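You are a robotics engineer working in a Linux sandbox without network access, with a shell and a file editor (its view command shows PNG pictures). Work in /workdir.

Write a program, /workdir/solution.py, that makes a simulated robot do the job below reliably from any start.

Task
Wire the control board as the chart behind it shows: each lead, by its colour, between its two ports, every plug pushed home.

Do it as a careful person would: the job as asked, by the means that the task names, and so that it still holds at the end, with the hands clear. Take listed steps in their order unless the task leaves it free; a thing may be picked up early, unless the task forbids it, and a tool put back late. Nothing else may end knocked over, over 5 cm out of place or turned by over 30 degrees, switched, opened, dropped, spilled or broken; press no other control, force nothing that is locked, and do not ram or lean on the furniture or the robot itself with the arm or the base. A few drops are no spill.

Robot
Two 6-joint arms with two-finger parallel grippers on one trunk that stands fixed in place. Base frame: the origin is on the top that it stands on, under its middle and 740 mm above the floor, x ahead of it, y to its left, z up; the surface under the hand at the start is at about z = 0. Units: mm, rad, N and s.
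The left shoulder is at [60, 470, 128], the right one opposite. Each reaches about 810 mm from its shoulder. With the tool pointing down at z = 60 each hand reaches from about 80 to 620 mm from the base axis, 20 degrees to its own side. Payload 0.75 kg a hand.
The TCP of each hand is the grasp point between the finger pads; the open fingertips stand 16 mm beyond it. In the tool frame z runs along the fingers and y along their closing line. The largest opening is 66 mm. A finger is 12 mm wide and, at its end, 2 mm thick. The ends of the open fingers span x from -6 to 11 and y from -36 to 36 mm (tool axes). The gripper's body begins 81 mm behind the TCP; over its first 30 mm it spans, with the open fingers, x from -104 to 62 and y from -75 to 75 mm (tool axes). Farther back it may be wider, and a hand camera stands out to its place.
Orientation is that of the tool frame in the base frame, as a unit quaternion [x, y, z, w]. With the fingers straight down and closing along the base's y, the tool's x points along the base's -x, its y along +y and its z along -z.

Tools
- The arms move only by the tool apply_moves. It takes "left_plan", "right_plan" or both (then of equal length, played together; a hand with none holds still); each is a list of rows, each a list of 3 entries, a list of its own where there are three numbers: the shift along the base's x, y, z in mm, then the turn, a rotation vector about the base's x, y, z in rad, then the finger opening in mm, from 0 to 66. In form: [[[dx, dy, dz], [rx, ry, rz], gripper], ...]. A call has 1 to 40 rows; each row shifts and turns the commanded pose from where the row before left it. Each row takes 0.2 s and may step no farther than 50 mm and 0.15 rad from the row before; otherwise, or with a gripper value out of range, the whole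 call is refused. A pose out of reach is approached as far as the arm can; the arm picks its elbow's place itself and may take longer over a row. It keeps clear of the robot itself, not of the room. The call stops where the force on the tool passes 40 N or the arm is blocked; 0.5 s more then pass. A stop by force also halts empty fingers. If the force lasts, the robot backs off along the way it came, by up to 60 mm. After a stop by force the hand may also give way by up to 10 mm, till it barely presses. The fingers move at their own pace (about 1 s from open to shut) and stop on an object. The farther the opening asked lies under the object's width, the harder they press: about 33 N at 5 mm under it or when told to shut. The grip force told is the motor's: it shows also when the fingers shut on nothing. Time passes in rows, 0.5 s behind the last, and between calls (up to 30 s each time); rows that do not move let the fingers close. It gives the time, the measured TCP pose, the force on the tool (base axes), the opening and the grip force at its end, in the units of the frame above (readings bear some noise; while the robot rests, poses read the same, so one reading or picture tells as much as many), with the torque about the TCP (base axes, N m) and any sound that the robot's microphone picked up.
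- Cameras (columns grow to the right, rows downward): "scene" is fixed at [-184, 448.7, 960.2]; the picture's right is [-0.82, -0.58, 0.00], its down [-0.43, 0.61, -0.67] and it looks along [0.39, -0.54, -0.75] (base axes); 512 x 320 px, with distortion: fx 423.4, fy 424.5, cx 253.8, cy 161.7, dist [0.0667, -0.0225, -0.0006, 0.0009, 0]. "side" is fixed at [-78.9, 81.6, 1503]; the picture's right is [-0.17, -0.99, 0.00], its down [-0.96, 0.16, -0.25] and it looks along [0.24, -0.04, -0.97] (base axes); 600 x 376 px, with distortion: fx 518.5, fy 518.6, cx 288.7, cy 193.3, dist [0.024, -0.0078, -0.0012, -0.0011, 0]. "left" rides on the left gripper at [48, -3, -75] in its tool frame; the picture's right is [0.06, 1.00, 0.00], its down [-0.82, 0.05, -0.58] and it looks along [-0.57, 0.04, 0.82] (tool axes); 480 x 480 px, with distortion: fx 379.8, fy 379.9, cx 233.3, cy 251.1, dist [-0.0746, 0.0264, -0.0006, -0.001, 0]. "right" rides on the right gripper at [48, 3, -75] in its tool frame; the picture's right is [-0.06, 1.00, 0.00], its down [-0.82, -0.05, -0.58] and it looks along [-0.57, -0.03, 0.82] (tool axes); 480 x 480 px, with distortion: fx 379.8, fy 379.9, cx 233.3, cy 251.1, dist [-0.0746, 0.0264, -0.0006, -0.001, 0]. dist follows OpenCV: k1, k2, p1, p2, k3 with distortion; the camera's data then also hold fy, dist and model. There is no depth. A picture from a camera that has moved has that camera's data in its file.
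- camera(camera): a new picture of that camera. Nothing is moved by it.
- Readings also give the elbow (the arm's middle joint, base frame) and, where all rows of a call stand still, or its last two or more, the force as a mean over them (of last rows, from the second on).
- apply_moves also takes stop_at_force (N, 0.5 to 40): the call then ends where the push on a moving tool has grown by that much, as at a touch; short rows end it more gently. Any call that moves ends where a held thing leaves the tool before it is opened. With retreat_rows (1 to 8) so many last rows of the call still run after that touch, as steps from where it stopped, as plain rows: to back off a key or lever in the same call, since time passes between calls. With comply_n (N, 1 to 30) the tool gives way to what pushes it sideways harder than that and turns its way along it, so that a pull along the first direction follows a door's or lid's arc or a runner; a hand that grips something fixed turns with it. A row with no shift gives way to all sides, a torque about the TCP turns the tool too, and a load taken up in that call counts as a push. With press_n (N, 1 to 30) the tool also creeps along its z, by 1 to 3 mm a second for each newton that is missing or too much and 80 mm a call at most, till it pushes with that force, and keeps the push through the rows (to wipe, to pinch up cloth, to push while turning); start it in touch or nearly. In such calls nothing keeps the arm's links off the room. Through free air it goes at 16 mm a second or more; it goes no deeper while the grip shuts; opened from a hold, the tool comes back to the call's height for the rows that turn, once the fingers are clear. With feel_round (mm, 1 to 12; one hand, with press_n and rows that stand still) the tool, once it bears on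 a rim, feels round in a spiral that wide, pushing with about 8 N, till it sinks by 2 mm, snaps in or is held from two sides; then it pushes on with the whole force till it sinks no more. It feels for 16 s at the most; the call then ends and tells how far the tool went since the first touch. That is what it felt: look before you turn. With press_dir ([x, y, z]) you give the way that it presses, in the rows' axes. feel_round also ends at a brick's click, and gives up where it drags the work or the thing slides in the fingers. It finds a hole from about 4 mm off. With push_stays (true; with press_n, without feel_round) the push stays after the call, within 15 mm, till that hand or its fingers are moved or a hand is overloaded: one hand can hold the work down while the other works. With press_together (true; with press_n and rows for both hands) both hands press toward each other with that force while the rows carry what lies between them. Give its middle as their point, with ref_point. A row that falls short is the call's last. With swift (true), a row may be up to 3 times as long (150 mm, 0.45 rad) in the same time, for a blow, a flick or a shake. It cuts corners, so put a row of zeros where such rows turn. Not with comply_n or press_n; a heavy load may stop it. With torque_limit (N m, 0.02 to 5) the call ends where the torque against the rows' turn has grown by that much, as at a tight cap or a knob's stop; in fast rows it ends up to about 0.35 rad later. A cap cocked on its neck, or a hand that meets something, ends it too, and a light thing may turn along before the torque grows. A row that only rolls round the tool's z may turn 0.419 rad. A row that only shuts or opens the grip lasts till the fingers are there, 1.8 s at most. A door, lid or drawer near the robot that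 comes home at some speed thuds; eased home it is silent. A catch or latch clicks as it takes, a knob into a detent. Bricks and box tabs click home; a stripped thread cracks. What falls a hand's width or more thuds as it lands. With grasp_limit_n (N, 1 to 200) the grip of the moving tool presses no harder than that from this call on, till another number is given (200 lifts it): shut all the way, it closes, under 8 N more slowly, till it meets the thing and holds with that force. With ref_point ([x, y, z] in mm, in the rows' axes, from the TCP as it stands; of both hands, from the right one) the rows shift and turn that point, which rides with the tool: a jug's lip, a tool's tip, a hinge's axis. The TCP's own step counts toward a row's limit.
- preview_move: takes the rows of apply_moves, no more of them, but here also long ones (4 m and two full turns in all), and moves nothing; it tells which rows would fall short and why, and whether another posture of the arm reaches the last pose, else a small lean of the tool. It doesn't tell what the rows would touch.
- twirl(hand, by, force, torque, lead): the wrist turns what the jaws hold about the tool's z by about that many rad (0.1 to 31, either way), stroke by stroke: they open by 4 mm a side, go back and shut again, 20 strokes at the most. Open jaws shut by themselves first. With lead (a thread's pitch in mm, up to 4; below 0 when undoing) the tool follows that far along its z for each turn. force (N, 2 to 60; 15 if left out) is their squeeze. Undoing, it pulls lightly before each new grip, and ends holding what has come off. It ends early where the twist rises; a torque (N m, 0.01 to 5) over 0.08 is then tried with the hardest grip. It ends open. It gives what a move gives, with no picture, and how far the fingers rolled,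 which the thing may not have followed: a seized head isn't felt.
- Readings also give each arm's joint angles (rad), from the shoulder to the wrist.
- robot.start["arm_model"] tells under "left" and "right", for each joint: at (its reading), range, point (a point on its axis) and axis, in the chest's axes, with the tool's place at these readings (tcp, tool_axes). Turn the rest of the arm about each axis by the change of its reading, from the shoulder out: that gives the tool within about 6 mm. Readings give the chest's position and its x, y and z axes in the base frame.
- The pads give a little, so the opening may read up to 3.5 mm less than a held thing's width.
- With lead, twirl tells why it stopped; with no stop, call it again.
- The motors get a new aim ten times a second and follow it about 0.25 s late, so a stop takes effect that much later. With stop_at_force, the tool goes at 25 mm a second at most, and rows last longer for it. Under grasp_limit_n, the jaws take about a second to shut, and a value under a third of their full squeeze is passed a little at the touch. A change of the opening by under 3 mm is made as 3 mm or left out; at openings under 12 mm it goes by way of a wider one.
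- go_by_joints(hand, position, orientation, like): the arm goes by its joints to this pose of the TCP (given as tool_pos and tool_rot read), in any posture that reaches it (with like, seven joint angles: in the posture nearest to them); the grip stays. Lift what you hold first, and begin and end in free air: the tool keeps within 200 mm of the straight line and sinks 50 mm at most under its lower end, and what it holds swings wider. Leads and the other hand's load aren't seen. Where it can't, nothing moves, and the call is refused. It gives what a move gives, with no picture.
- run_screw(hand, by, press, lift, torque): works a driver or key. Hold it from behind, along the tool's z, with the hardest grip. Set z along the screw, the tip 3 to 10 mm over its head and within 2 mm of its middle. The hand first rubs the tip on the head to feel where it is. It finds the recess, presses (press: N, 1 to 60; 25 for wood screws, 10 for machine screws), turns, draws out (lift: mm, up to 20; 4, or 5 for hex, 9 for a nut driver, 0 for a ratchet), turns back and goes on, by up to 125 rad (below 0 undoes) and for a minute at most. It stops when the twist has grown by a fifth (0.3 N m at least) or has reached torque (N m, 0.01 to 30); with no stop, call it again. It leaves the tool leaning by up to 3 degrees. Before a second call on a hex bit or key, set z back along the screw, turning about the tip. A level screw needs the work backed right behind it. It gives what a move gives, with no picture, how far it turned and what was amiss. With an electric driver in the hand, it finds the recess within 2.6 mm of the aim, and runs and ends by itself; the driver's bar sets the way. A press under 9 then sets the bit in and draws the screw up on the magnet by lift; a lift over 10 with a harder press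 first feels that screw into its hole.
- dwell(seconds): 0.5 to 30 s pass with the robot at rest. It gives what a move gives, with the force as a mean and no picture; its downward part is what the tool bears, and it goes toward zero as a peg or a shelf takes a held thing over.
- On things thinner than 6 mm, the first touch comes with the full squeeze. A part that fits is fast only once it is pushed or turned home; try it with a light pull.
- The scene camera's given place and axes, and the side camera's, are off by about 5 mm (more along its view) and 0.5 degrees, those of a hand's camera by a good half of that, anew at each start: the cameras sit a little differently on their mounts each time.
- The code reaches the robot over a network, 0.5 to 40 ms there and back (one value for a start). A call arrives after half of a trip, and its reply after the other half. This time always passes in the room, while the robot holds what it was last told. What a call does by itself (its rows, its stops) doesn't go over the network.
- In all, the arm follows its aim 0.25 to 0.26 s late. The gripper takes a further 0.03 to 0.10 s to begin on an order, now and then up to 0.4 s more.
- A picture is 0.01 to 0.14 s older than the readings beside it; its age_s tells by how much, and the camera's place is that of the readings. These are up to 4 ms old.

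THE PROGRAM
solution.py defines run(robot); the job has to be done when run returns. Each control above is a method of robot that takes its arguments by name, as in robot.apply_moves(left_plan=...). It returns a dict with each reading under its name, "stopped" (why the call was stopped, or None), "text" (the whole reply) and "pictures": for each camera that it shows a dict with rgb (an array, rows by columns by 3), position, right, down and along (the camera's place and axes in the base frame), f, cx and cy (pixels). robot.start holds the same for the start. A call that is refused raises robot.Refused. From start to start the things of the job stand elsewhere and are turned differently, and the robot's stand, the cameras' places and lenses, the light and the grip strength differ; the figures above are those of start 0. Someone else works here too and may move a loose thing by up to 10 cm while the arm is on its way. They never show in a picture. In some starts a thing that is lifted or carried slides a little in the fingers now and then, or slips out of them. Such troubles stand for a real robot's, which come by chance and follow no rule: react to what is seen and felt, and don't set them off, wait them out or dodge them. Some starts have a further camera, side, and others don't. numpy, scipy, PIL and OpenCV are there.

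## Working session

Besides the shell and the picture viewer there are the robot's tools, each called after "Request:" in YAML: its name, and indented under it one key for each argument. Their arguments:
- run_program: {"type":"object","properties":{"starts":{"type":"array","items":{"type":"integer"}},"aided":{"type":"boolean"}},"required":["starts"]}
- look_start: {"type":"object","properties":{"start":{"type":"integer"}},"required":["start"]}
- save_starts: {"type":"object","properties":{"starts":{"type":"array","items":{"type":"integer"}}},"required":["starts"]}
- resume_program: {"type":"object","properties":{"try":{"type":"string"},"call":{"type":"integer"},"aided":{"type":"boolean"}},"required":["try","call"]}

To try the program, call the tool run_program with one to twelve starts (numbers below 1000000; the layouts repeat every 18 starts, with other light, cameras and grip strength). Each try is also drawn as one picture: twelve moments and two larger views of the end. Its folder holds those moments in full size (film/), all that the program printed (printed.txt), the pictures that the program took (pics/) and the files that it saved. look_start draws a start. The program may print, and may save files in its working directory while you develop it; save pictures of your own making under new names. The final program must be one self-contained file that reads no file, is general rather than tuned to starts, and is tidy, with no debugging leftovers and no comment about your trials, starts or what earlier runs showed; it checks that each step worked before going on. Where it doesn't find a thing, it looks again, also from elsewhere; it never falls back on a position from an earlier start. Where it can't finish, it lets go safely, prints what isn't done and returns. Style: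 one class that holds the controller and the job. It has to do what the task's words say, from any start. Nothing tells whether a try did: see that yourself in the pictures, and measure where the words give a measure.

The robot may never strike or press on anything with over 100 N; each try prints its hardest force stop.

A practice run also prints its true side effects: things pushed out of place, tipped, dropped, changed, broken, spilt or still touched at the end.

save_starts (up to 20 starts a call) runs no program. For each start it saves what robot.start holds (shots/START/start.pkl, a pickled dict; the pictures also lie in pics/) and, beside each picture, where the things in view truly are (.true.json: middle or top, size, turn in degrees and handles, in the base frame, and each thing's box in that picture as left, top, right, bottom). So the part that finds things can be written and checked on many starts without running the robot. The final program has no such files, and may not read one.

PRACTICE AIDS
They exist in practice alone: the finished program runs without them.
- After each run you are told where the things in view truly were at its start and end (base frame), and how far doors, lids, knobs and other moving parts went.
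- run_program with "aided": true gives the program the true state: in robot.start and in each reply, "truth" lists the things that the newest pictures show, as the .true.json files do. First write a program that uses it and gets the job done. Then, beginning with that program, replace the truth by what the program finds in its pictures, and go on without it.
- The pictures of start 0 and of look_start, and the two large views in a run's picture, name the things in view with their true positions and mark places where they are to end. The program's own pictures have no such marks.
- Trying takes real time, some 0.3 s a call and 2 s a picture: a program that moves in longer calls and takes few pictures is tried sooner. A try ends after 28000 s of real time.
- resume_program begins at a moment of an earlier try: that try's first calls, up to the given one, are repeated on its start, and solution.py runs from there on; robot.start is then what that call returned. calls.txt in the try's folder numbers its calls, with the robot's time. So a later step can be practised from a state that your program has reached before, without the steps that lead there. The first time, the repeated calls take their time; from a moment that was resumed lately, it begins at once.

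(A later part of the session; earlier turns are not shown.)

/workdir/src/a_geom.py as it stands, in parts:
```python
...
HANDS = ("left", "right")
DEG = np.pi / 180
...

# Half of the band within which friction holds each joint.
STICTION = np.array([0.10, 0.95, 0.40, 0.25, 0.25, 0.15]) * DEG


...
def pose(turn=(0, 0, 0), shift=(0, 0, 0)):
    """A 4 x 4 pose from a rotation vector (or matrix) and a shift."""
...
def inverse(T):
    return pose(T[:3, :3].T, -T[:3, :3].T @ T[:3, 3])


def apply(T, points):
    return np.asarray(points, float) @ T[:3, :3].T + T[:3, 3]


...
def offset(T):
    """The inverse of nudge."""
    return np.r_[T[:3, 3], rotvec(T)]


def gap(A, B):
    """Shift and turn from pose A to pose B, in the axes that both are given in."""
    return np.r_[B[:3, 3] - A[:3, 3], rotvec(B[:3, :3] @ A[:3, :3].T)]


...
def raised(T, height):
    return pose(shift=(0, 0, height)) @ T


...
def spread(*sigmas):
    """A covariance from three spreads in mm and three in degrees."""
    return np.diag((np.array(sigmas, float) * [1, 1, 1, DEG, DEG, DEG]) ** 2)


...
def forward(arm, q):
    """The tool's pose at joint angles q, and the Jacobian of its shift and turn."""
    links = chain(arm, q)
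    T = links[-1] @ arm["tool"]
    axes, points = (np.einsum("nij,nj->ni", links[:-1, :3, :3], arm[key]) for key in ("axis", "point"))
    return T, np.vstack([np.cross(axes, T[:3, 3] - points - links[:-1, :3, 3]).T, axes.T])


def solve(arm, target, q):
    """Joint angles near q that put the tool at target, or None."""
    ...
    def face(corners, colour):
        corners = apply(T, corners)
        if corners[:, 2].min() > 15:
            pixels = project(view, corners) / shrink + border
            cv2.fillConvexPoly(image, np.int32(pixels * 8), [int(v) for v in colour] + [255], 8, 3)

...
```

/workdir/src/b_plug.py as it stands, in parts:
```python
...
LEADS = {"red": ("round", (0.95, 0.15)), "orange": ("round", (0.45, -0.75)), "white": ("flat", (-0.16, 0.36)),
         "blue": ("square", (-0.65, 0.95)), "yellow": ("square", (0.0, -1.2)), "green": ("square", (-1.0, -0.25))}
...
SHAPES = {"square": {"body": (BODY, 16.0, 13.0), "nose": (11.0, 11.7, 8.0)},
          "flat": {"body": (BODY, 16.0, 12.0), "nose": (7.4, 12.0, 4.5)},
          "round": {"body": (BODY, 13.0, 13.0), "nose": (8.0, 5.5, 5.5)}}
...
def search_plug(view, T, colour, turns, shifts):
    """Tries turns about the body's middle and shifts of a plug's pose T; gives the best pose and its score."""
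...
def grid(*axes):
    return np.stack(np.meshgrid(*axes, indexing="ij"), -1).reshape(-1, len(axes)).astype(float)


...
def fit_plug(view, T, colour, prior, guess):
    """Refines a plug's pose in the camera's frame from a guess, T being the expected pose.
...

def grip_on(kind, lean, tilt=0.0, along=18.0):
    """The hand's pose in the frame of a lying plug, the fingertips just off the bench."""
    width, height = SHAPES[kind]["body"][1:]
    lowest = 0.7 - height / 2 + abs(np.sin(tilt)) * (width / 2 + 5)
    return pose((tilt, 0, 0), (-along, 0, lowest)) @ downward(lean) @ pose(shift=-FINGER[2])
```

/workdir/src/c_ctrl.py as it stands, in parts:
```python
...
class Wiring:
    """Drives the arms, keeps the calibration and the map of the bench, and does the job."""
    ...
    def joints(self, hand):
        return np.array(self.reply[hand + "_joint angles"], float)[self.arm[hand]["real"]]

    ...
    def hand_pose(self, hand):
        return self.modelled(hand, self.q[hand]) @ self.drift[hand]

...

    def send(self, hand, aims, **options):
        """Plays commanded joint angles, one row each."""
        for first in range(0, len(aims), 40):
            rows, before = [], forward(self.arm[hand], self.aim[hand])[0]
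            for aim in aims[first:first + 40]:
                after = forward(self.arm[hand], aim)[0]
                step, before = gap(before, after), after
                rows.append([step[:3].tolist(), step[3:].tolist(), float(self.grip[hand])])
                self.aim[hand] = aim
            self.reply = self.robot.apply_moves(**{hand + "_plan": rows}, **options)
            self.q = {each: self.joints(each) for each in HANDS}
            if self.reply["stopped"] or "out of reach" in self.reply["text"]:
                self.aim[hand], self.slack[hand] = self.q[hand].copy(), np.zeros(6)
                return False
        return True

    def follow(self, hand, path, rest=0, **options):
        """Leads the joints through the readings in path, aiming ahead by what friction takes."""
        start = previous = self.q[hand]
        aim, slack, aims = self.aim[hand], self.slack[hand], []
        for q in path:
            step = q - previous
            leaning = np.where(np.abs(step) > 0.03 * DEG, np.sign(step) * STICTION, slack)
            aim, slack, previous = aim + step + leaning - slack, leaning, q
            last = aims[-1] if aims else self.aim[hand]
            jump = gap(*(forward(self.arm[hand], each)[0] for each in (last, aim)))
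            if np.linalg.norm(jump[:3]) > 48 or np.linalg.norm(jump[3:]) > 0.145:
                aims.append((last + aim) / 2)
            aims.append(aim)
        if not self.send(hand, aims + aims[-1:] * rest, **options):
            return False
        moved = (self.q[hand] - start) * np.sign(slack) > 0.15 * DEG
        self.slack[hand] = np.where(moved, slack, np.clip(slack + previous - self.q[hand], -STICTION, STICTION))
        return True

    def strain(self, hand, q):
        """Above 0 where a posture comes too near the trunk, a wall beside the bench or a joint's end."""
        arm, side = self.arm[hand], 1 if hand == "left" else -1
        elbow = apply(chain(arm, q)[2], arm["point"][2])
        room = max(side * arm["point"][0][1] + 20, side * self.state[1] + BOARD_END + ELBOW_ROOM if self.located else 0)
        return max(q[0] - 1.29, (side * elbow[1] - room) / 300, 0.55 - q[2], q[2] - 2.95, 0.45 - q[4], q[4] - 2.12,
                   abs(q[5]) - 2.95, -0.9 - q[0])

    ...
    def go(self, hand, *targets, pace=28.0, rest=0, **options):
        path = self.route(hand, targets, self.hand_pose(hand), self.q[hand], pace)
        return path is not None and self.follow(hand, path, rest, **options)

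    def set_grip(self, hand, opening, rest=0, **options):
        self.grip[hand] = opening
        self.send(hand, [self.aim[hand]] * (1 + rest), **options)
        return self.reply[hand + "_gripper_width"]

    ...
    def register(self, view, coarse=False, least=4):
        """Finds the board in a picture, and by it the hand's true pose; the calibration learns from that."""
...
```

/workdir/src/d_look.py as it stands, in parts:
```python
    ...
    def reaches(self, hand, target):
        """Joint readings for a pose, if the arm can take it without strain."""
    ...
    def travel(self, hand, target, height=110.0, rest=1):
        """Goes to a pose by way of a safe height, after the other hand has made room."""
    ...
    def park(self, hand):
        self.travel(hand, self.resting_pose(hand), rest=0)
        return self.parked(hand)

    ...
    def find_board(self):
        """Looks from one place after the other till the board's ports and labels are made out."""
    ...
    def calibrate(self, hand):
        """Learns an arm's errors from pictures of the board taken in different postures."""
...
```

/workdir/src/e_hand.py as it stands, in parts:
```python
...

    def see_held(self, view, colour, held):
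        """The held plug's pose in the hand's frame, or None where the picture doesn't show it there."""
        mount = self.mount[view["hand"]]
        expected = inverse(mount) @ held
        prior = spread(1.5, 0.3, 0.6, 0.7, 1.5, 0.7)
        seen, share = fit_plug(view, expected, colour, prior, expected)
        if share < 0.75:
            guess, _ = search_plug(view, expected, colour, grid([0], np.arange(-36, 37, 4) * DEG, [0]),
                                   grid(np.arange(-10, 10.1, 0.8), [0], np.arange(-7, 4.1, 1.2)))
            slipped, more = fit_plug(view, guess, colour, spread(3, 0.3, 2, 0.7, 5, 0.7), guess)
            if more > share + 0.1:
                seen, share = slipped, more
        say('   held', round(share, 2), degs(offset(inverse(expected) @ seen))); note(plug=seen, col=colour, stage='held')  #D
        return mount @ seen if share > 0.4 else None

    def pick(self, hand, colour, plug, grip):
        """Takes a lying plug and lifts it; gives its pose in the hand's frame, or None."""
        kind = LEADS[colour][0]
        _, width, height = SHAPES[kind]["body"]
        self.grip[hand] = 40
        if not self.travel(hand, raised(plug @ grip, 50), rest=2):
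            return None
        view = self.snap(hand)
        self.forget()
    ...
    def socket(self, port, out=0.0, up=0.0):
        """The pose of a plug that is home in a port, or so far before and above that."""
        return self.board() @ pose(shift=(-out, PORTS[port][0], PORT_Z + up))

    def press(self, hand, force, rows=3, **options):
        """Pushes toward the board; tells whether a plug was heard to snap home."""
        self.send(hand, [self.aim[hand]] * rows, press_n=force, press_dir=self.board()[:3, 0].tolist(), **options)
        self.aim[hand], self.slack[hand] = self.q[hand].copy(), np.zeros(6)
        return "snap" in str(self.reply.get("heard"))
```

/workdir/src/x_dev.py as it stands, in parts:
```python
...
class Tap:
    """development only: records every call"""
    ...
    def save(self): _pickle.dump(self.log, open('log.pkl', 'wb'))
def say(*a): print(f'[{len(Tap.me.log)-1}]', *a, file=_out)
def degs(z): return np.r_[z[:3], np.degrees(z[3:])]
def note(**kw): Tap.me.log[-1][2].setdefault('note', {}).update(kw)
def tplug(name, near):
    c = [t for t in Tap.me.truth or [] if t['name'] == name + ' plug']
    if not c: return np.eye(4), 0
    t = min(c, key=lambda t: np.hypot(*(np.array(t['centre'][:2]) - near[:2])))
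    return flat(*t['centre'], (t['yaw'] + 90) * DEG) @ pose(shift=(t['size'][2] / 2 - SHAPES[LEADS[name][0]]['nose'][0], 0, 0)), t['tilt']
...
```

```bash
cd /workdir && python3 - <<'E'
import re
def sub(f,a,b):
    s=open(f).read(); assert s.count(a)==1,(f,a,s.count(a)); open(f,'w').write(s.replace(a,b))
sub('src/a_geom.py','''# Half of the band within which friction holds each joint.
STICTION = np.array([0.10, 0.95, 0.40, 0.25, 0.25, 0.15]) * DEG
''','''# Half of the band within which friction holds each joint, what each metre of reach adds to it,
# and the joints' stiffness in N m per rad.
STICTION = np.array([0.13, 0.15, 0.25, 0.25, 0.25, 0.15]) * DEG
STICTION_BY_REACH = np.array([0.0, 1.8, 0.35, 0.0, 0.0, 0.0]) * DEG
STIFFNESS = np.array([170.0, 150.0, 400.0, 50.0, 150.0, 20.0])
''')
s=open('src/c_ctrl.py').read()
a=s.index('    def send(self'); b=s.index('    def strain(self')
s=s[:a]+'''    def send(self, hand, aims, **options):
        """Plays commanded joint angles, one row each or more where the step is long."""
        arm, steps = self.arm[hand], [self.aim[hand]]
        for aim in aims:
            jump = gap(forward(arm, steps[-1])[0], forward(arm, aim)[0])
            count = int(max(np.linalg.norm(jump[:3]) / 45, np.linalg.norm(jump[3:]) / 0.135))
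            steps += list(np.linspace(steps[-1], aim, count + 2)[1:])
        for first in range(0, len(steps) - 1, 40):
            poses = [forward(arm, aim)[0] for aim in steps[first:first + 41]]
            rows = [[step[:3].tolist(), step[3:].tolist(), float(self.grip[hand])] for step in map(gap, poses, poses[1:])]
            self.aim[hand] = steps[first + len(rows)]
            self.reply = self.robot.apply_moves(**{hand + "_plan": rows}, **options)
            self.q = {each: self.joints(each) for each in HANDS}
            if self.reply["stopped"] or "out of reach" in self.reply["text"]:
                self.aim[hand], self.slack[hand] = self.q[hand].copy(), np.zeros(6)
                return False
        return True

    def stiction(self, hand, q):
        reach = np.linalg.norm(forward(self.arm[hand], q)[0][:2, 3] - self.arm[hand]["point"][0][:2])
        return STICTION + STICTION_BY_REACH * reach / 1000

    def follow(self, hand, path, rest=0, **options):
        """Leads the joints through the readings in path, aiming ahead by what friction takes."""
        start = previous = self.q[hand]
        aim, slack, aims = self.aim[hand], self.slack[hand], []
        for q in path:
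            step, band = q - previous, self.stiction(hand, q)
            leaning = np.where(np.abs(step) > 0.03 * DEG, np.sign(step) * band, np.clip(slack, -band, band))
            aim, slack, previous = aim + step + leaning - slack, leaning, q
            aims.append(aim)
        if not self.send(hand, aims + aims[-1:] * rest, **options):
            return False
        moved = (self.q[hand] - start) * np.sign(slack) > 0.15 * DEG
        self.slack[hand] = np.where(moved, slack, np.clip(slack + previous - self.q[hand], -band, band))
        return True

'''+s[b:]
open('src/c_ctrl.py','w').write(s)
s=open('src/e_hand.py').read()
a=s.index('    def see_held'); b=s.index('    def pick(')
s=s[:a]+'''    def see_held(self, view, colour, held):
        """The held plug's pose in the hand's frame, or None where the picture doesn't show it there."""
        mount = self.mount[view["hand"]]
        expected = inverse(mount) @ held
        guess, _ = search_plug(view, expected, colour, grid([0], np.arange(-16, 17, 2) * DEG, [0]), grid([-1, 0, 1], [0], [-0.5, 0, 0.5]))
        seen, share = fit_plug(view, expected, colour, about_pads(spread(1, 0.3, 0.4, 0.7, 5, 0.7)), guess)
        if share < 0.75:
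            guess, _ = search_plug(view, expected, colour, grid([0], np.arange(-36, 37, 4) * DEG, [0]),
                                   grid(np.arange(-10, 10.1, 0.8), [0], np.arange(-7, 4.1, 1.2)))
            slipped, more = fit_plug(view, guess, colour, spread(3, 0.3, 2, 0.7, 5, 0.7), guess)
            if more > share + 0.1:
                seen, share = slipped, more
        say('   held', round(share, 2), degs(offset(inverse(expected) @ seen))); note(plug=seen, col=colour, stage='held')  #D
        return mount @ seen if share > 0.4 else None

'''+s[b:]
a=s.index('    def press(')
s=s[:a]+'''    def nose_place(self, hand, nose, port):
        """Where a point of the hand is from a port's mouth, in the board's axes, and how the joints shift it."""
        T, J = forward(self.arm[hand], self.q[hand])
        mouth = inverse(self.socket(port))
        return apply(mouth @ self.hand_pose(hand), nose), mouth[:3, :3] @ (J[:3] + np.cross(J[3:].T, T[:3, :3] @ nose).T)

    def creep(self, hand, nose, port, place):
        """A short, fine move of the nose; the wrist's joints, which move in jerks, stay as they are."""
        at, J = self.nose_place(hand, nose, port)
        return self.follow(hand, [self.q[hand] + np.r_[np.linalg.solve(J[:, :3], place - at), 0, 0, 0]], rest=1)

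    def push(self, hand, nose, port, home, height, forces):
        """Pushes the nose straight along the port's axis with one force after the other, holding its height.

        Stops early where the nose stays on the face. Tells whether the plug was heard to snap home.
        """
        unloaded, lag, wrist, lift = self.aim[hand] - self.slack[hand] - self.q[hand], self.slack[hand][:3], self.aim[hand][3:], 0.0
        for force in forces:
            at, J = self.nose_place(hand, nose, port)
            lift += 0.5 * (height - at[2]) * (force > 0)
            step = np.linalg.solve(J[:, :3], (np.clip(home + 0.7 - at[0], 0.5, 2.5), -at[1] * (at[0] < -0.8), height - at[2] + lift))
            aim = np.r_[self.q[hand][:3] + unloaded[:3] + lag + step, wrist] + J[0] / 1000 * force / STIFFNESS
            if not self.send(hand, [(self.aim[hand] + aim) / 2, aim, aim]):
                break
            self.slack[hand] = aim - self.q[hand] - unloaded
            say('   push', force, self.nose_place(hand, nose, port)[0], self.reply[hand + '_force'])  #D
            if self.heard("snap"):
                break
        return self.heard("snap")

    def heard(self, sound):
        return sound in str(self.reply.get("heard"))
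'''
open('src/e_hand.py','w').write(s)
sub('src/b_plug.py','''def grip_on(''','''def about_pads(doubt):
    """A covariance about the middle of the finger pads, carried over to the plug's frame."""
    lever = np.eye(6)
    lever[2, 4], lever[1, 5] = -12, 12
    return lever @ doubt @ lever.T


def grip_on(''')
E
cat > src/e8.py <<'E'
def job(tap):
    w=Wiring(tap)
    for h in HANDS: w.park(h)
    first=w.find_board(); cal=set(); T0=tap.start['truth']
    for col,ports in (('white',(5,3)),('orange',(6,)),('yellow',(7,))):
        kind=LEADS[col][0]; G=grip_on(kind,15*DEG,along=17); L=SHAPES[kind]['nose'][0]
        c=[tplug(col,np.array(t['centre']))[0] for t in T0 if t['name']==col+' plug']; opts=[]
        for P in c:
          for port in ports:
            opts+=[(w.reaches(h,w.socket(port)@G)[0]+abs(P[1,3]-w.socket(port)[1,3])/3000,h,P,port) for h in HANDS if all(w.reaches(h,T) is not None for T in (P@G,raised(P@G,60),w.socket(port)@G,w.socket(port,55,45)@G))]
        for _,h,P,port in sorted(opts,key=lambda o:o[0])[:3]:
            if h not in cal: say('calib',h,w.calibrate(h)); cal.add(h)
            say('PLUG',col,port,h,P[:2,3],w.reaches(h,w.socket(port)@G)); H=w.pick(h,col,P,G)
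            if H is not None: break
            w.set_grip(h,40)
        else: continue
        tip=lambda: degs(offset(inverse(w.socket(port))@w.hand_pose(h)@H@pose(shift=(L,0,0))))
        def look(held):
            nonlocal H
            v=w.snap(h); n=w.register(v); note(col=col,H=H,port=port,eye2=v['eye'])
            if held: X=w.see_held(v,col,H); H=H if X is None else X
            T,t=tplug(col,w.socket(port)[:3,3]); say(' look',n,tip(),t)
        if not w.travel(h,w.socket(port,L+35,5)@inverse(H),height=55): say('no way'); continue
        for k in range(6):
            look(True); w.go(h,w.socket(port,L+20)@inverse(H),pace=10); w.go(h,w.socket(port,L+12)@inverse(H),pace=10,rest=1); look(False)
            nose=apply(H,(L,0,0)); tr=[]
            for out in (7,4,1.8):
                w.creep(h,nose,port,np.array([-out,0,0])); tr.append(tip()[:3])
            say(' CREEP',*tr,tip()[3:])
            w.snap(h); note(col=col,H=H,port=port,stage='before')
            snap=w.push(h,nose,port,L,0,(0,4,8) if k<5 else (0,4,8,12,16,20,24,28))
            w.snap(h); note(col=col,H=H,port=port,stage='pushed'); say(' RESULT',col,k,tr[-1],tip(),snap)
            if snap or k==5: break
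            w.go(h,w.socket(port,L+8)@inverse(H),w.socket(port,L+32,3)@inverse(H),pace=12,rest=1)
        w.follow(h,[w.q[h]]); say(' RELAXED',tip()); look(True)
        w.set_grip(h,26); w.go(h,raised(w.hand_pose(h),45),rest=1); v=w.snap(h); w.register(v); note(col=col,stage='end',port=port,eye2=v['eye'])
def run(robot):
    tap=Tap(robot)
    try: job(tap)
    finally: tap.save()
E
cat src/a_geom.py src/b_plug.py src/c_ctrl.py src/d_look.py src/e_hand.py src/x_dev.py src/e8.py > solution.py; python3 -m pyflakes solution.py 2>&1 | head; python3 -c "import ast;ast.parse(open('solution.py').read())"
```

```text
python3.13: No module named pyflakes
```

Request:
run_program:
  starts: [0,2,7,13,14,17]
  aided: true

```text
start 0: the program ran to its end; ended at 302 s after 319 calls; force stops 1, the hardest at 40 N; side effects: none; picture: runs/012_start0/film.png
truly, at the start (base frame, mm): red lead middle [329.0, -38.0, 3.0]; red plug middle [325.0, 93.0, 6.0], turned 2.0 degrees; red plug middle [333.0, -168.0, 6.0], turned -178.0 degrees; blue lead middle [178.0, -41.0, 3.0]; blue plug middle [159.0, 90.0, 7.0], turned 8.0 degrees; blue plug middle [197.0, -172.0, 7.0], turned -172.0 degrees; white lead middle [378.0, -72.0, 3.0]; white plug middle [366.0, 58.0, 6.0], turned 5.0 degrees; white plug middle [389.0, -202.0, 6.0], turned -175.0 degrees; orange lead middle [346.0, -389.0, 3.0]; orange plug middle [346.0, -259.0, 6.0], turned 0.0 degrees; orange plug middle [345.0, -520.0, 6.0], turned 180.0 degrees; yellow lead middle [248.0, -290.0, 3.0]; yellow plug middle [250.0, -158.0, 7.0], turned -1.0 degrees; yellow plug middle [246.0, -423.0, 7.0], turned 179.0 degrees; green lead middle [305.0, -408.0, 3.0]
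truly, at the end (base frame, mm): red lead middle [329.0, -38.0, 3.0]; red plug middle [325.0, 93.0, 6.0], turned 2.0 degrees; red plug middle [333.0, -168.0, 6.0], turned -178.0 degrees; blue lead middle [178.0, -41.0, 3.0]; blue plug middle [159.0, 90.0, 7.0], turned 8.0 degrees; blue plug middle [197.0, -172.0, 7.0], turned -172.0 degrees; white lead middle [330.0, -217.0, 9.0]; white plug middle [404.0, -169.0, 24.0], turned -90.0 degrees; white plug middle [394.0, -285.0, 6.0], turned -114.0 degrees; orange lead middle [321.0, -287.0, 11.0]; orange plug middle [406.0, -211.0, 24.0], turned -91.0 degrees; orange plug middle [304.0, -410.0, 7.0], turned -177.0 degrees; yellow lead middle [293.0, -308.0, 13.0]; yellow plug middle [408.0, -253.0, 24.0], turned -90.0 degrees; yellow plug middle [211.0, -409.0, 7.0], turned 149.0 degrees; green lead middle [293.0, -410.0, 3.0]

start 2: the program ran to its end; ended at 318 s after 326 calls; force stops 0; side effects: none; picture: runs/012_start2/film.png
truly, at the start (base frame, mm): red lead middle [302.0, 133.0, 3.0]; red plug middle [303.0, 264.0, 6.0], turned -1.0 degrees; red plug middle [301.0, 3.0, 6.0], turned 179.0 degrees; blue lead middle [183.0, 108.0, 3.0]; blue plug middle [181.0, 241.0, 7.0], turned 1.0 degrees; blue plug middle [186.0, -24.0, 7.0], turned -179.0 degrees; white lead middle [350.0, 191.0, 3.0]; white plug middle [343.0, 321.0, 6.0], turned 3.0 degrees; white plug middle [357.0, 60.0, 6.0], turned -177.0 degrees; orange lead middle [358.0, -277.0, 3.0]; orange plug middle [347.0, -146.0, 6.0], turned 5.0 degrees; orange plug middle [368.0, -407.0, 6.0], turned -175.0 degrees; yellow lead middle [180.0, -196.0, 3.0]; yellow plug middle [131.0, -73.0, 7.0], turned 22.0 degrees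; yellow plug middle [229.0, -319.0, 7.0], turned -158.0 degrees; green lead middle [305.0, -264.0, 3.0]
truly, at the end (base frame, mm): red lead middle [302.0, 133.0, 3.0]; red plug middle [303.0, 264.0, 6.0], turned -1.0 degrees; red plug middle [301.0, 3.0, 6.0], turned 179.0 degrees; blue lead middle [183.0, 108.0, 3.0]; blue plug middle [181.0, 241.0, 7.0], turned 1.0 degrees; blue plug middle [186.0, -24.0, 7.0], turned -179.0 degrees; white lead middle [326.0, 149.0, 9.0]; white plug middle [321.0, 273.0, 6.0], turned -15.0 degrees; white plug middle [405.0, 82.0, 24.0], turned -90.0 degrees; orange lead middle [322.0, -138.0, 9.0]; orange plug middle [405.0, -61.0, 23.0], turned -91.0 degrees; orange plug middle [306.0, -262.0, 6.0], turned -175.0 degrees; yellow lead middle [276.0, -93.0, 10.0]; yellow plug middle [145.0, -72.0, 7.0], turned 78.0 degrees; yellow plug middle [407.0, -103.0, 24.0], turned -90.0 degrees; green lead middle [294.0, -266.0, 3.0]

start 7: the program ran to its end; ended at 309 s after 324 calls; force stops 0; side effects: none; picture: runs/012_start7/film.png
truly, at the start (base frame, mm): red lead middle [227.0, 176.0, 3.0]; red plug middle [230.0, 307.0, 6.0], turned -2.0 degrees; red plug middle [223.0, 46.0, 6.0], turned 178.0 degrees; blue lead middle [154.0, 34.0, 3.0]; blue plug middle [165.0, 166.0, 7.0], turned -5.0 degrees; blue plug middle [142.0, -98.0, 7.0], turned 175.0 degrees; white lead middle [290.0, 132.0, 3.0]; white plug middle [301.0, 262.0, 6.0], turned -5.0 degrees; white plug middle [278.0, 2.0, 6.0], turned 175.0 degrees; orange lead middle [316.0, -274.0, 3.0]; orange plug middle [305.0, -144.0, 6.0], turned 5.0 degrees; orange plug middle [328.0, -404.0, 6.0], turned -175.0 degrees; yellow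 lead middle [172.0, -143.0, 3.0]; yellow plug middle [172.0, -10.0, 7.0], turned 0.0 degrees; yellow plug middle [173.0, -275.0, 7.0], turned -180.0 degrees; green lead middle [242.0, -230.0, 3.0]
truly, at the end (base frame, mm): red lead middle [227.0, 176.0, 3.0]; red plug middle [230.0, 307.0, 6.0], turned -2.0 degrees; red plug middle [223.0, 46.0, 6.0], turned 178.0 degrees; blue lead middle [151.0, 35.0, 3.0]; blue plug middle [165.0, 167.0, 7.0], turned -9.0 degrees; blue plug middle [142.0, -98.0, 7.0], turned 175.0 degrees; white lead middle [275.0, 145.0, 9.0]; white plug middle [281.0, 266.0, 6.0], turned -24.0 degrees; white plug middle [355.0, 82.0, 24.0], turned -90.0 degrees; orange lead middle [265.0, -133.0, 11.0]; orange plug middle [356.0, -61.0, 24.0], turned -91.0 degrees; orange plug middle [247.0, -253.0, 7.0], turned -172.0 degrees; yellow lead middle [247.0, -45.0, 12.0]; yellow plug middle [177.0, 65.0, 7.0], turned 11.0 degrees; yellow plug middle [358.0, -103.0, 24.0], turned -90.0 degrees; green lead middle [240.0, -230.0, 3.0]

start 13: the program ran to its end; ended at 326 s after 328 calls; force stops 0; side effects: none; picture: runs/012_start13/film.png
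truly, at the start (base frame, mm): red lead middle [281.0, 115.0, 3.0]; red plug middle [278.0, 246.0, 6.0], turned 1.0 degrees; red plug middle [285.0, -15.0, 6.0], turned -179.0 degrees; blue lead middle [169.0, 101.0, 3.0]; blue plug middle [187.0, 232.0, 7.0], turned -8.0 degrees; blue plug middle [151.0, -31.0, 7.0], turned 172.0 degrees; white lead middle [334.0, 118.0, 3.0]; white plug middle [340.0, 249.0, 6.0], turned -3.0 degrees; white plug middle [328.0, -12.0, 6.0], turned 177.0 degrees; orange lead middle [391.0, -177.0, 3.0]; orange plug middle [386.0, -46.0, 6.0], turned 2.0 degrees; orange plug middle [394.0, -307.0, 6.0], turned -178.0 degrees; yellow lead middle [198.0, -236.0, 3.0]; yellow plug middle [155.0, -110.0, 7.0], turned 19.0 degrees; yellow plug middle [241.0, -361.0, 7.0], turned -161.0 degrees; green lead middle [324.0, -234.0, 3.0]
truly, at the end (base frame, mm): red lead middle [278.0, 116.0, 3.0]; red plug middle [277.0, 247.0, 6.0], turned -4.0 degrees; red plug middle [284.0, -15.0, 6.0], turned -178.0 degrees; blue lead middle [169.0, 101.0, 3.0]; blue plug middle [187.0, 232.0, 7.0], turned -8.0 degrees; blue plug middle [151.0, -31.0, 7.0], turned 172.0 degrees; white lead middle [325.0, 145.0, 9.0]; white plug middle [327.0, 266.0, 6.0], turned -22.0 degrees; white plug middle [405.0, 82.0, 24.0], turned -90.0 degrees; orange lead middle [326.0, -137.0, 11.0]; orange plug middle [406.0, -61.0, 24.0], turned -91.0 degrees; orange plug middle [336.0, -255.0, 6.0], turned -155.0 degrees; yellow lead middle [289.0, -153.0, 11.0]; yellow plug middle [407.0, -103.0, 24.0], turned -91.0 degrees; yellow plug middle [199.0, -247.0, 7.0], turned 144.0 degrees; green lead middle [318.0, -235.0, 3.0]

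start 14: the program ran to its end; ended at 332 s after 339 calls; force stops 0; side effects: none; picture: runs/012_start14/film.png
truly, at the start (base frame, mm): red lead middle [294.0, 162.0, 3.0]; red plug middle [287.0, 293.0, 6.0], turned 3.0 degrees; red plug middle [300.0, 32.0, 6.0], turned -177.0 degrees; blue lead middle [164.0, 82.0, 3.0]; blue plug middle [167.0, 215.0, 7.0], turned -2.0 degrees; blue plug middle [160.0, -50.0, 7.0], turned 178.0 degrees; white lead middle [348.0, 147.0, 3.0]; white plug middle [357.0, 277.0, 6.0], turned -4.0 degrees; white plug middle [339.0, 17.0, 6.0], turned 176.0 degrees; orange lead middle [394.0, -266.0, 3.0]; orange plug middle [391.0, -135.0, 6.0], turned 1.0 degrees; orange plug middle [396.0, -396.0, 6.0], turned -179.0 degrees; yellow lead middle [196.0, -229.0, 3.0]; yellow plug middle [211.0, -98.0, 7.0], turned -7.0 degrees; yellow plug middle [180.0, -361.0, 7.0], turned 173.0 degrees; green lead middle [295.0, -247.0, 3.0]
truly, at the end (base frame, mm): red lead middle [290.0, 163.0, 3.0]; red plug middle [287.0, 293.0, 6.0], turned 2.0 degrees; red plug middle [300.0, 33.0, 6.0], turned -174.0 degrees; blue lead middle [164.0, 82.0, 3.0]; blue plug middle [167.0, 215.0, 7.0], turned -2.0 degrees; blue plug middle [160.0, -50.0, 7.0], turned 178.0 degrees; white lead middle [325.0, 145.0, 8.0]; white plug middle [332.0, 266.0, 6.0], turned -25.0 degrees; white plug middle [405.0, 82.0, 24.0], turned -90.0 degrees; orange lead middle [333.0, -2.0, 6.0]; orange plug middle [377.0, 104.0, 6.0], turned -49.0 degrees; orange plug middle [400.0, -61.0, 22.0], turned -90.0 degrees; yellow lead middle [284.0, -145.0, 12.0]; yellow plug middle [407.0, -103.0, 24.0], turned -90.0 degrees; yellow plug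 middle [178.0, -222.0, 7.0], turned 131.0 degrees; green lead middle [295.0, -247.0, 3.0]

start 17: the program ran to its end; ended at 318 s after 331 calls; force stops 1, the hardest at 40 N; side effects: none; picture: runs/012_start17/film.png
truly, at the start (base frame, mm): red lead middle [303.0, 124.0, 3.0]; red plug middle [308.0, 255.0, 6.0], turned -3.0 degrees; red plug middle [297.0, -7.0, 6.0], turned 177.0 degrees; blue lead middle [166.0, 64.0, 4.0]; blue plug middle [182.0, 195.0, 7.0], turned -8.0 degrees; blue plug middle [146.0, -68.0, 7.0], turned 172.0 degrees; white lead middle [365.0, 128.0, 3.0]; white plug middle [369.0, 258.0, 6.0], turned -2.0 degrees; white plug middle [362.0, -3.0, 6.0], turned 178.0 degrees; orange lead middle [348.0, -257.0, 3.0]; orange plug middle [357.0, -126.0, 6.0], turned -4.0 degrees; orange plug middle [338.0, -387.0, 6.0], turned 176.0 degrees; yellow lead middle [166.0, -108.0, 3.0]; yellow plug middle [136.0, 21.0, 7.0], turned 13.0 degrees; yellow plug middle [195.0, -238.0, 7.0], turned -167.0 degrees; green lead middle [386.0, -229.0, 3.0]
truly, at the end (base frame, mm): red lead middle [303.0, 124.0, 3.0]; red plug middle [308.0, 255.0, 6.0], turned -3.0 degrees; red plug middle [297.0, -7.0, 6.0], turned 177.0 degrees; blue lead middle [188.0, 61.0, 4.0]; blue plug middle [182.0, 194.0, 7.0], turned -4.0 degrees; blue plug middle [189.0, -72.0, 7.0], turned 173.0 degrees; white lead middle [327.0, 143.0, 8.0]; white plug middle [348.0, 261.0, 6.0], turned -28.0 degrees; white plug middle [400.0, 82.0, 22.0], turned -89.0 degrees; orange lead middle [306.0, -126.0, 10.0]; orange plug middle [405.0, -60.0, 24.0], turned -91.0 degrees; orange plug middle [263.0, -244.0, 6.0], turned 172.0 degrees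; yellow lead middle [281.0, -71.0, 11.0]; yellow plug middle [161.0, -12.0, 7.0], turned 60.0 degrees; yellow plug middle [407.0, -103.0, 24.0], turned -91.0 degrees; green lead middle [388.0, -229.0, 3.0]
```

```bash
cd /workdir; for s in 0 2 7 13 14 17; do echo == $s; grep -E "PLUG|RESULT|!!" runs/012_start$s/out.txt | cut -c1-120; done
```

```text
== 0
[22] PLUG white 5 right [ 390.4 -218. ] [ 0.8  0.4  1.7 -0.3  0.9  1. ]
[26] PLUG white 5 right [364.6  74. ] [ 0.8  0.4  1.7 -0.3  0.9  1. ]
[51]  RESULT white 0 [-1.2  1.2  0.6] [ 2.5  0.2 -0.5  0.2 -0.6 -0.8] False
[64]  RESULT white 1 [-1.9 -0.7 -0.2] [ 3.2  0.3  0.1  0.1 -0.7 -1.1] False
[77]  RESULT white 2 [-2.5 -1.8 -0.7] [ 3.  -0.  -0.2  0.3 -0.4 -1.1] False
[90]  RESULT white 3 [-0.8  0.3  0.7] [ 3.7  0.4  0.4  0.2  0.1 -1.5] False
[103]  RESULT white 4 [-0.9  0.9  0.7] [ 3.4  0.2  0.6  0.5 -0.3 -1.1] False
[118]       !! row 3 (right hand): FORCE at 40 N ; 
[119]  RESULT white 5 [-2.5 -1.2 -0. ] [ 6.7 -0.1  0.9 -0.2 -0.5 -0.4] False
[124] PLUG orange 6 right [ 332.5 -252.2] [ 0.7  0.3  1.8 -0.3  0.8  0.9]
[149]  RESULT orange 0 [-2.1  0.3 -1.2] [ 4.1  0.3  0.1  0.  -0.6 -1.1] False
[162]  RESULT orange 1 [-3.1 -0.3 -0.4] [ 2.4  0.4 -0.   0.3 -0.2 -1.2] False
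[175]  RESULT orange 2 [-1.1  0.5  0.2] [ 2.1  0.2  0.6  0.5 -0.1 -1. ] False
[188]  RESULT orange 3 [-2.2  0.  -0.5] [ 4.   1.  -0.1  0.  -0.8 -0.7] False
[201]  RESULT orange 4 [-1.   0.2 -0.4] [ 3.3  0.1  0.   0.4 -0.2 -0.6] False
[215]       !! heard: snap
[216]  RESULT orange 5 [-3.   0.3  0.1] [ 8.9  0.9  0.7  0.4 -0.7 -1.1] True
[221] PLUG yellow 7 right [ 250.3 -143.5] [ 0.6  0.2  2.  -0.3  0.8  0.8]
[246]  RESULT yellow 0 [-0.9  0.5 -0.3] [ 6.7  0.1 -0.1  0.2 -0.5 -0.8] False
[259]  RESULT yellow 1 [-1.2 -0.3  0.5] [ 6.  -0.3 -0.1  0.6 -0.4 -1. ] False
[272]  RESULT yellow 2 [-2.  -0.3  0.7] [ 3.5 -0.5 -0.3 -0.7 -0.6 -0.4] False
[285]  RESULT yellow 3 [-2.1  0.4  0.5] [ 5.7 -1.  -0.7  0.2 -0.3 -1.8] False
[298]  RESULT yellow 4 [-1.8  0.6  0.1] [ 5.6 -0.8 -0.2  0.1 -0.3 -0.9] False
[313]       !! heard: snap
[314]  RESULT yellow 5 [-0.8  0.6  0.4] [12.2 -0.7  0.1 -0.1 -1.4 -0.6] True
== 2
[23] PLUG white 3 left [357.8  43.9] [ 0.9  0.6  1.4 -0.2  1.   1. ]
[47]  RESULT white 0 [-1.6 -0.1 -0.3] [-0.7 -0.2 -0.1 -0.4 -0.4  0.6] False
[60]  RESULT white 1 [-2.4  1.7 -0.9] [ 2.4  0.  -0.   0.  -0.4  1.3] False
[73]  RESULT white 2 [-2.7 -0.2 -0.8] [-1.5 -2.5  0.  -0.4  0.2  0.8] False
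[86]  RESULT white 3 [-2.   0.4 -0.1] [ 0.8 -0.3  0.2 -0.8 -0.1  1. ] False
[99]  RESULT white 4 [-2.5  0.1 -0.8] [-0.6 -0.7  0.3  0.2 -0.3  0.9] False
[113]       !! heard: snap
[114]  RESULT white 5 [-3.   0.7 -0.7] [ 7.6 -0.6  0.5 -0.4 -1.1  0.8] True
[134] PLUG orange 6 right [ 345.6 -130.1] [ 1.   0.6  1.3 -0.3  1.1  1. ]
[159]  RESULT orange 0 [-1.9  0.1 -0.3] [ 3.6  0.  -0.5  0.3 -0.5 -1. ] False
[172]  RESULT orange 1 [-1.1  0.6 -0.2] [ 1.6  0.4  0.7  0.2 -1.  -0.6] False
[185]  RESULT orange 2 [-2.1 -2.4 -1.8] [ 0.6 -1.6  0.9  0.1 -0.8 -0.4] False
[198]  RESULT orange 3 [-1.1  0.2  0.8] [ 4.1  0.   0.2  0.8 -0.3 -1.2] False
[211]  RESULT orange 4 [-1.   0.7  1. ] [ 4.2  0.2 -0.1  0.6 -0.9 -0.8] False
[225]       !! heard: snap
[226]  RESULT orange 5 [-2.5 -0.9  0.5] [ 8.7  0.1 -0.4  0.2 -1.5 -0.6] True
[231] PLUG yellow 7 right [ 234.4 -332.4] [ 0.9  0.5  1.5 -0.3  1.   1. ]
[254]  RESULT yellow 0 [-1.5 -1.3 -0.5] [ 2.8 -0.4 -0.8  0.6 -0.3 -1.1] False
[267]  RESULT yellow 1 [-2.3 -0.3  0.2] [ 3.9 -0.3 -0.1 -0.  -0.8 -0.4] False
[280]  RESULT yellow 2 [-1.9 -0.8 -1.2] [ 0.   1.   2.7  0.6 -0.  -1. ] False
[293]  RESULT yellow 3 [-0.7  0.9  0.9] [ 4.  -0.2 -0.6  0.  -0.8 -0.6] False
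[306]  RESULT yellow 4 [-2.1 -1.8  0.3] [ 6.2 -0.6 -0.5  0.3 -0.6 -1. ] False
[320]       !! heard: snap
[321]  RESULT yellow 5 [-1.   0.1 -0.9] [12.3  0.5  0.3  0.3 -1.3 -0.8] True
== 7
[21] PLUG white 3 left [276.6 -14. ] [ 1.   0.5  1.6 -0.2  1.   1.2]
[46]  RESULT white 0 [-1.8 -0.4 -0.9] [ 2.3 -0.5  0.2  0.5 -0.4  0.9] False
[59]  RESULT white 1 [-1.9  0.3 -0.2] [ 2.6 -0.6  0.9 -0.6 -0.2  0.8] False
[72]  RESULT white 2 [-1.4  0.3 -0.2] [ 2.3 -0.7  0.5  0.2 -0.5  0.6] False
[85]  RESULT white 3 [-2.7 -2.1  0.4] [ 0.6 -0.3  1.8 -1.3 -0.2  1.4] False
[98]  RESULT white 4 [-2.2 -1.3 -0.3] [ 2.8 -0.5  0.7 -0.8 -0.1  1.9] False
[112]       !! heard: snap
[113]  RESULT white 5 [-1.1 -0.   0.3] [ 7.5  0.  -0.  -0.3 -0.4  1.2] True
[133] PLUG orange 6 right [ 303.6 -128.1] [ 1.   0.5  1.5 -0.2  1.   1.1]
[156]  RESULT orange 0 [-1.5  0.2 -0.8] [ 3.6  0.4  0.5  0.8 -0.1 -1.6] False
[169]  RESULT orange 1 [-1.7  0.1 -0.7] [ 4.8  0.2  0.2  0.4 -0.  -1.7] False
[182]  RESULT orange 2 [-2.2  0.1  0.2] [ 4.   0.2 -0.3  0.3 -0.2 -1.3] False
[195]  RESULT orange 3 [-1.5 -0.2 -0.9] [ 4.5 -0.7 -1.   0.3 -0.8 -1.2] False
[208]  RESULT orange 4 [-1.8 -1.3 -0.2] [ 4.6 -0.   0.3  0.4 -0.3 -1.7] False
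[222]       !! heard: snap
[223]  RESULT orange 5 [-1.8 -0.3  0.3] [ 9.2 -0.   0.5  0.7 -0.9 -1.2] True
[228] PLUG yellow 7 right [ 173.  -289.5] [ 1.   0.4  1.7 -0.2  0.9  1.1]
[251]  RESULT yellow 0 [-1.3 -0.   0.2] [ 7.1  0.1  0.5  0.2 -0.6 -1.3] False
[264]  RESULT yellow 1 [-1.5 -0.4  0.5] [ 6.4 -0.5  0.7  0.5 -0.4 -1.5] False
[277]  RESULT yellow 2 [-1.5 -0.6 -0.1] [ 6.1 -0.6  0.   0.2 -0.7 -0.9] False
[290]  RESULT yellow 3 [-2.  -0.   0.3] [ 6.2 -0.3 -1.   0.2 -0.5 -1. ] False
[303]  RESULT yellow 4 [-2.3  0.  -0.4] [ 6.9  0.3  0.3  0.3 -0.8 -0.9] False
[318]       !! heard: snap
[319]  RESULT yellow 5 [-1.7  1.8  0.3] [13.  -0.7 -0.1 -0.1 -1.5 -0.7] True
== 13
[23] PLUG white 3 left [327.2 -28.1] [ 0.9  0.6  1.4 -0.3  1.   1. ]
[48]  RESULT white 0 [-1.3 -0.1 -1. ] [ 2.3 -0.2  0.2 -0.3 -0.2  1.5] False
[61]  RESULT white 1 [-1.9  0.2  0.3] [ 2.8 -0.8  0.8 -0.2 -0.1  1.5] False
[74]  RESULT white 2 [-2.2  0.3  0. ] [ 2.5 -0.3  0.  -0.3 -0.4  1.1] False
[87]  RESULT white 3 [-1.3 -1.2  1.9] [ 2.7 -0.9  1.5 -0.4 -0.2  1. ] False
[100]  RESULT white 4 [-2.  -0.1  1.1] [ 1.9 -0.2  0.5 -0.7 -0.3  1.4] False
[114]       !! heard: snap
[115]  RESULT white 5 [-2.9  0.1 -0.3] [ 7.9  0.9  0.6 -0.1 -1.   0.8] True
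[135] PLUG orange 6 right [385.4 -30. ] [ 1.   0.6  1.3 -0.3  1.1  1.1]
[160]  RESULT orange 0 [-1.   0.9  0. ] [ 4.2  0.1 -0.7 -0.1 -0.7 -0.8] False
[173]  RESULT orange 1 [-0.4 -1.4 -1.3] [ 4.6 -0.  -0.1  0.5 -0.4 -1.1] False
[186]  RESULT orange 2 [-1.8 -1.1 -0.4] [ 5.4  0.6  0.9  0.5 -0.2 -1.8] False
[199]  RESULT orange 3 [-2.5  0.3  0.1] [ 4.8 -0.2 -0.4  0.5 -0.7 -1. ] False
[212]  RESULT orange 4 [-0.5 -0.4 -0.1] [ 4.5  0.7 -0.8  0.3 -0.3 -1.1] False
[226]       !! heard: snap
[227]  RESULT orange 5 [-1.3 -0.1  0.2] [10.2  0.3 -0.4  0.1 -1.3 -1. ] True
[232] PLUG yellow 7 right [150.3 -96.3] [ 0.9  0.5  1.5 -0.3  1.   1.1]
[256]  RESULT yellow 0 [-1.9  0.9 -0.7] [ 6.  -0.4  0.3  0.2 -0.8 -0.8] False
[269]  RESULT yellow 1 [-2.  -0.2 -1.5] [ 4.5  0.1 -0.6  0.4 -0.7 -0.5] False
[282]  RESULT yellow 2 [-0.9  1.   0.1] [ 7.4 -0.3 -0.2 -0.2 -0.7 -0.8] False
[295]  RESULT yellow 3 [-1.2  0.8 -0.2] [ 6.  -0.1 -0.4  0.2 -0.9 -0.6] False
[308]  RESULT yellow 4 [-1.9 -0.1 -1. ] [ 7.   0.3  0.   0.7 -0.5 -1.4] False
[322]       !! heard: snap
[323]  RESULT yellow 5 [-2.8 -0.3 -0.4] [12.3 -0.4  0.2  0.4 -1.5 -0.6] True
== 14
[23] PLUG white 3 left [337.9   0.9] [ 0.9  0.6  1.4 -0.2  1.   1. ]
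[48]  RESULT white 0 [-1.8  0.9  0.2] [ 2.1  0.1 -0.2 -0.  -0.6  1.2] False
[61]  RESULT white 1 [-1.7 -0.1  0.5] [ 1.5  0.   0.1 -0.5 -0.2  1.1] False
[74]  RESULT white 2 [-2.1 -0.6 -0.1] [ 0.1 -0.8  0.8 -0.7 -0.1  1.4] False
[87]  RESULT white 3 [-1.6 -0.2  0.8] [ 2.8 -0.4 -0.2 -0.1 -0.6  1. ] False
[100]  RESULT white 4 [-1.1  0.9  0.2] [ 2.5  0.4 -0.2  0.3 -0.7  0.9] False
[114]       !! heard: snap
[115]  RESULT white 5 [-1.3  0.1  0.2] [ 7.8 -0.1  0.4 -0.7 -0.6  1.3] True
[135] PLUG orange 6 right [ 390.7 -119. ] [ 0.9  0.7  1.3 -0.3  1.1  1.1]
[143] PLUG orange 6 right [ 396.3 -412. ] [ 0.9  0.7  1.3 -0.3  1.1  1.1]
[167]  RESULT orange 0 [-1.9  0.9 -0. ] [ 3.  -1.5 -0.4  0.  -0.5 -1.1] False
[180]  RESULT orange 1 [-1.6  0.9 -0.8] [ 3.1 -0.2  0.3  0.6 -0.4 -1.2] False
[193]  RESULT orange 2 [-2.4 -0.  -0.3] [ 6.3  0.3 -1.   0.7 -0.2 -1.7] False
[206]  RESULT orange 3 [-0.8 -0.5  0.5] [ 6.3  0.4 -0.9  0.7 -0.4 -1.4] False
[219]  RESULT orange 4 [-2.3  1.3  0.2] [ 5.  -0.6 -1.   0.8 -0.3 -1.3] False
[237]  RESULT orange 5 [-2.4  0.  -0.3] [16.1  1.   2.3  0.7 -2.2 -1. ] False
[242] PLUG yellow 7 right [212.8 -83.6] [ 0.9  0.5  1.5 -0.3  1.   1. ]
[266]  RESULT yellow 0 [-2.3 -0.2 -0.4] [ 6.2 -0.3 -0.   0.5 -0.9 -0.6] False
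[279]  RESULT yellow 1 [-2.5  0.1 -1. ] [ 2.4  0.3 -0.3  0.5 -0.2 -0.9] False
[292]  RESULT yellow 2 [-2.   0.2 -0.4] [ 4.4 -0.1 -0.8  0.2 -0.9 -0.7] False
[305]  RESULT yellow 3 [-2.3  1.  -0. ] [ 3.3  0.4 -0.7  0.7 -0.4 -1.1] False
[318]  RESULT yellow 4 [-1.5  0.3 -0.5] [ 6.7 -0.7  0.1  0.4 -0.5 -1.2] False
[333]       !! heard: snap
[334]  RESULT yellow 5 [-2.  -0.3 -0.4] [12.9  0.3 -0.2  0.7 -1.3 -1. ] True
== 17
[23] PLUG white 3 left [361.4 -19.1] [ 0.9  0.5  1.4 -0.2  1.   1.1]
[48]  RESULT white 0 [-1.8 -0.1  0.4] [-0.8  0.9  0.7 -0.8  0.2  1.1] False
[61]  RESULT white 1 [-1.5 -1.7  0.3] [-1.4 -2.6 -0.3 -1.1  0.1  0.8] False
[74]  RESULT white 2 [-2.2  0.1 -0.8] [ 3.2  0.1  0.1 -0.1 -0.4  1.4] False
[87]  RESULT white 3 [-1.9  0.8 -0.3] [-0.3 -0.8  0.3 -0.1  0.3  0.9] False
[100]  RESULT white 4 [-1.9  2.2 -2.2] [-1.2  1.   0.7 -0.3 -0.4  1.1] False
[117]       !! row 2 (left hand): FORCE at 40 N ; 
[118]  RESULT white 5 [-2.3 -0.7 -0.1] [ 5.9 -0.5  6.   0.1 -0.9  1. ] False
[138] PLUG orange 6 right [ 358.1 -110. ] [ 1.   0.6  1.3 -0.3  1.1  1.1]
[163]  RESULT orange 0 [-1.9  0.9 -0.3] [ 2.2  0.5  0.2  0.8 -0.2 -1. ] False
[176]  RESULT orange 1 [-3.2  0.9  0.4] [ 1.3 -0.3 -0.2  0.6 -0.4 -0.9] False
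[189]  RESULT orange 2 [-2.1  1.   1.2] [ 1.9  0.4  0.7  0.3 -1.1 -0.5] False
[202]  RESULT orange 3 [-0.5 -0.6 -0.2] [ 3.8  0.3 -0.9  0.6 -0.4 -1.7] False
[215]  RESULT orange 4 [-1.7  1.4  0.2] [ 1.6  1.1 -0.3  0.6 -0.3 -1. ] False
[228]       !! heard: snap
[229]  RESULT orange 5 [-1.6 -0.5 -0.5] [ 9.4  0.5 -0.1  0.4 -1.1 -1.5] True
[234] PLUG yellow 7 right [ 198.3 -252.1] [ 0.9  0.5  1.5 -0.3  1.   1. ]
[259]  RESULT yellow 0 [-1.2  1.4  0.1] [ 5.5 -0.2  0.1  0.7 -0.4 -1. ] False
[272]  RESULT yellow 1 [-2.4 -0.1 -0.2] [ 5.4 -0.1  0.5  0.9 -0.3 -0.6] False
[285]  RESULT yellow 2 [-1.6 -0.9  0.7] [ 6.6  0.5  0.1  0.4 -0.4 -1.9] False
[298]  RESULT yellow 3 [-2.   1.6  0.8] [ 3.   0.2  0.6  0.6 -0.4 -0.9] False
[311]  RESULT yellow 4 [-1.7  0.5 -0.1] [ 6.1 -0.2  0.1  0.4 -0.2 -1.2] False
[325]       !! heard: snap
[326]  RESULT yellow 5 [-2.   1.1  0.2] [12.3 -0.7 -0.4  0.9 -1.1 -1.6] True
```

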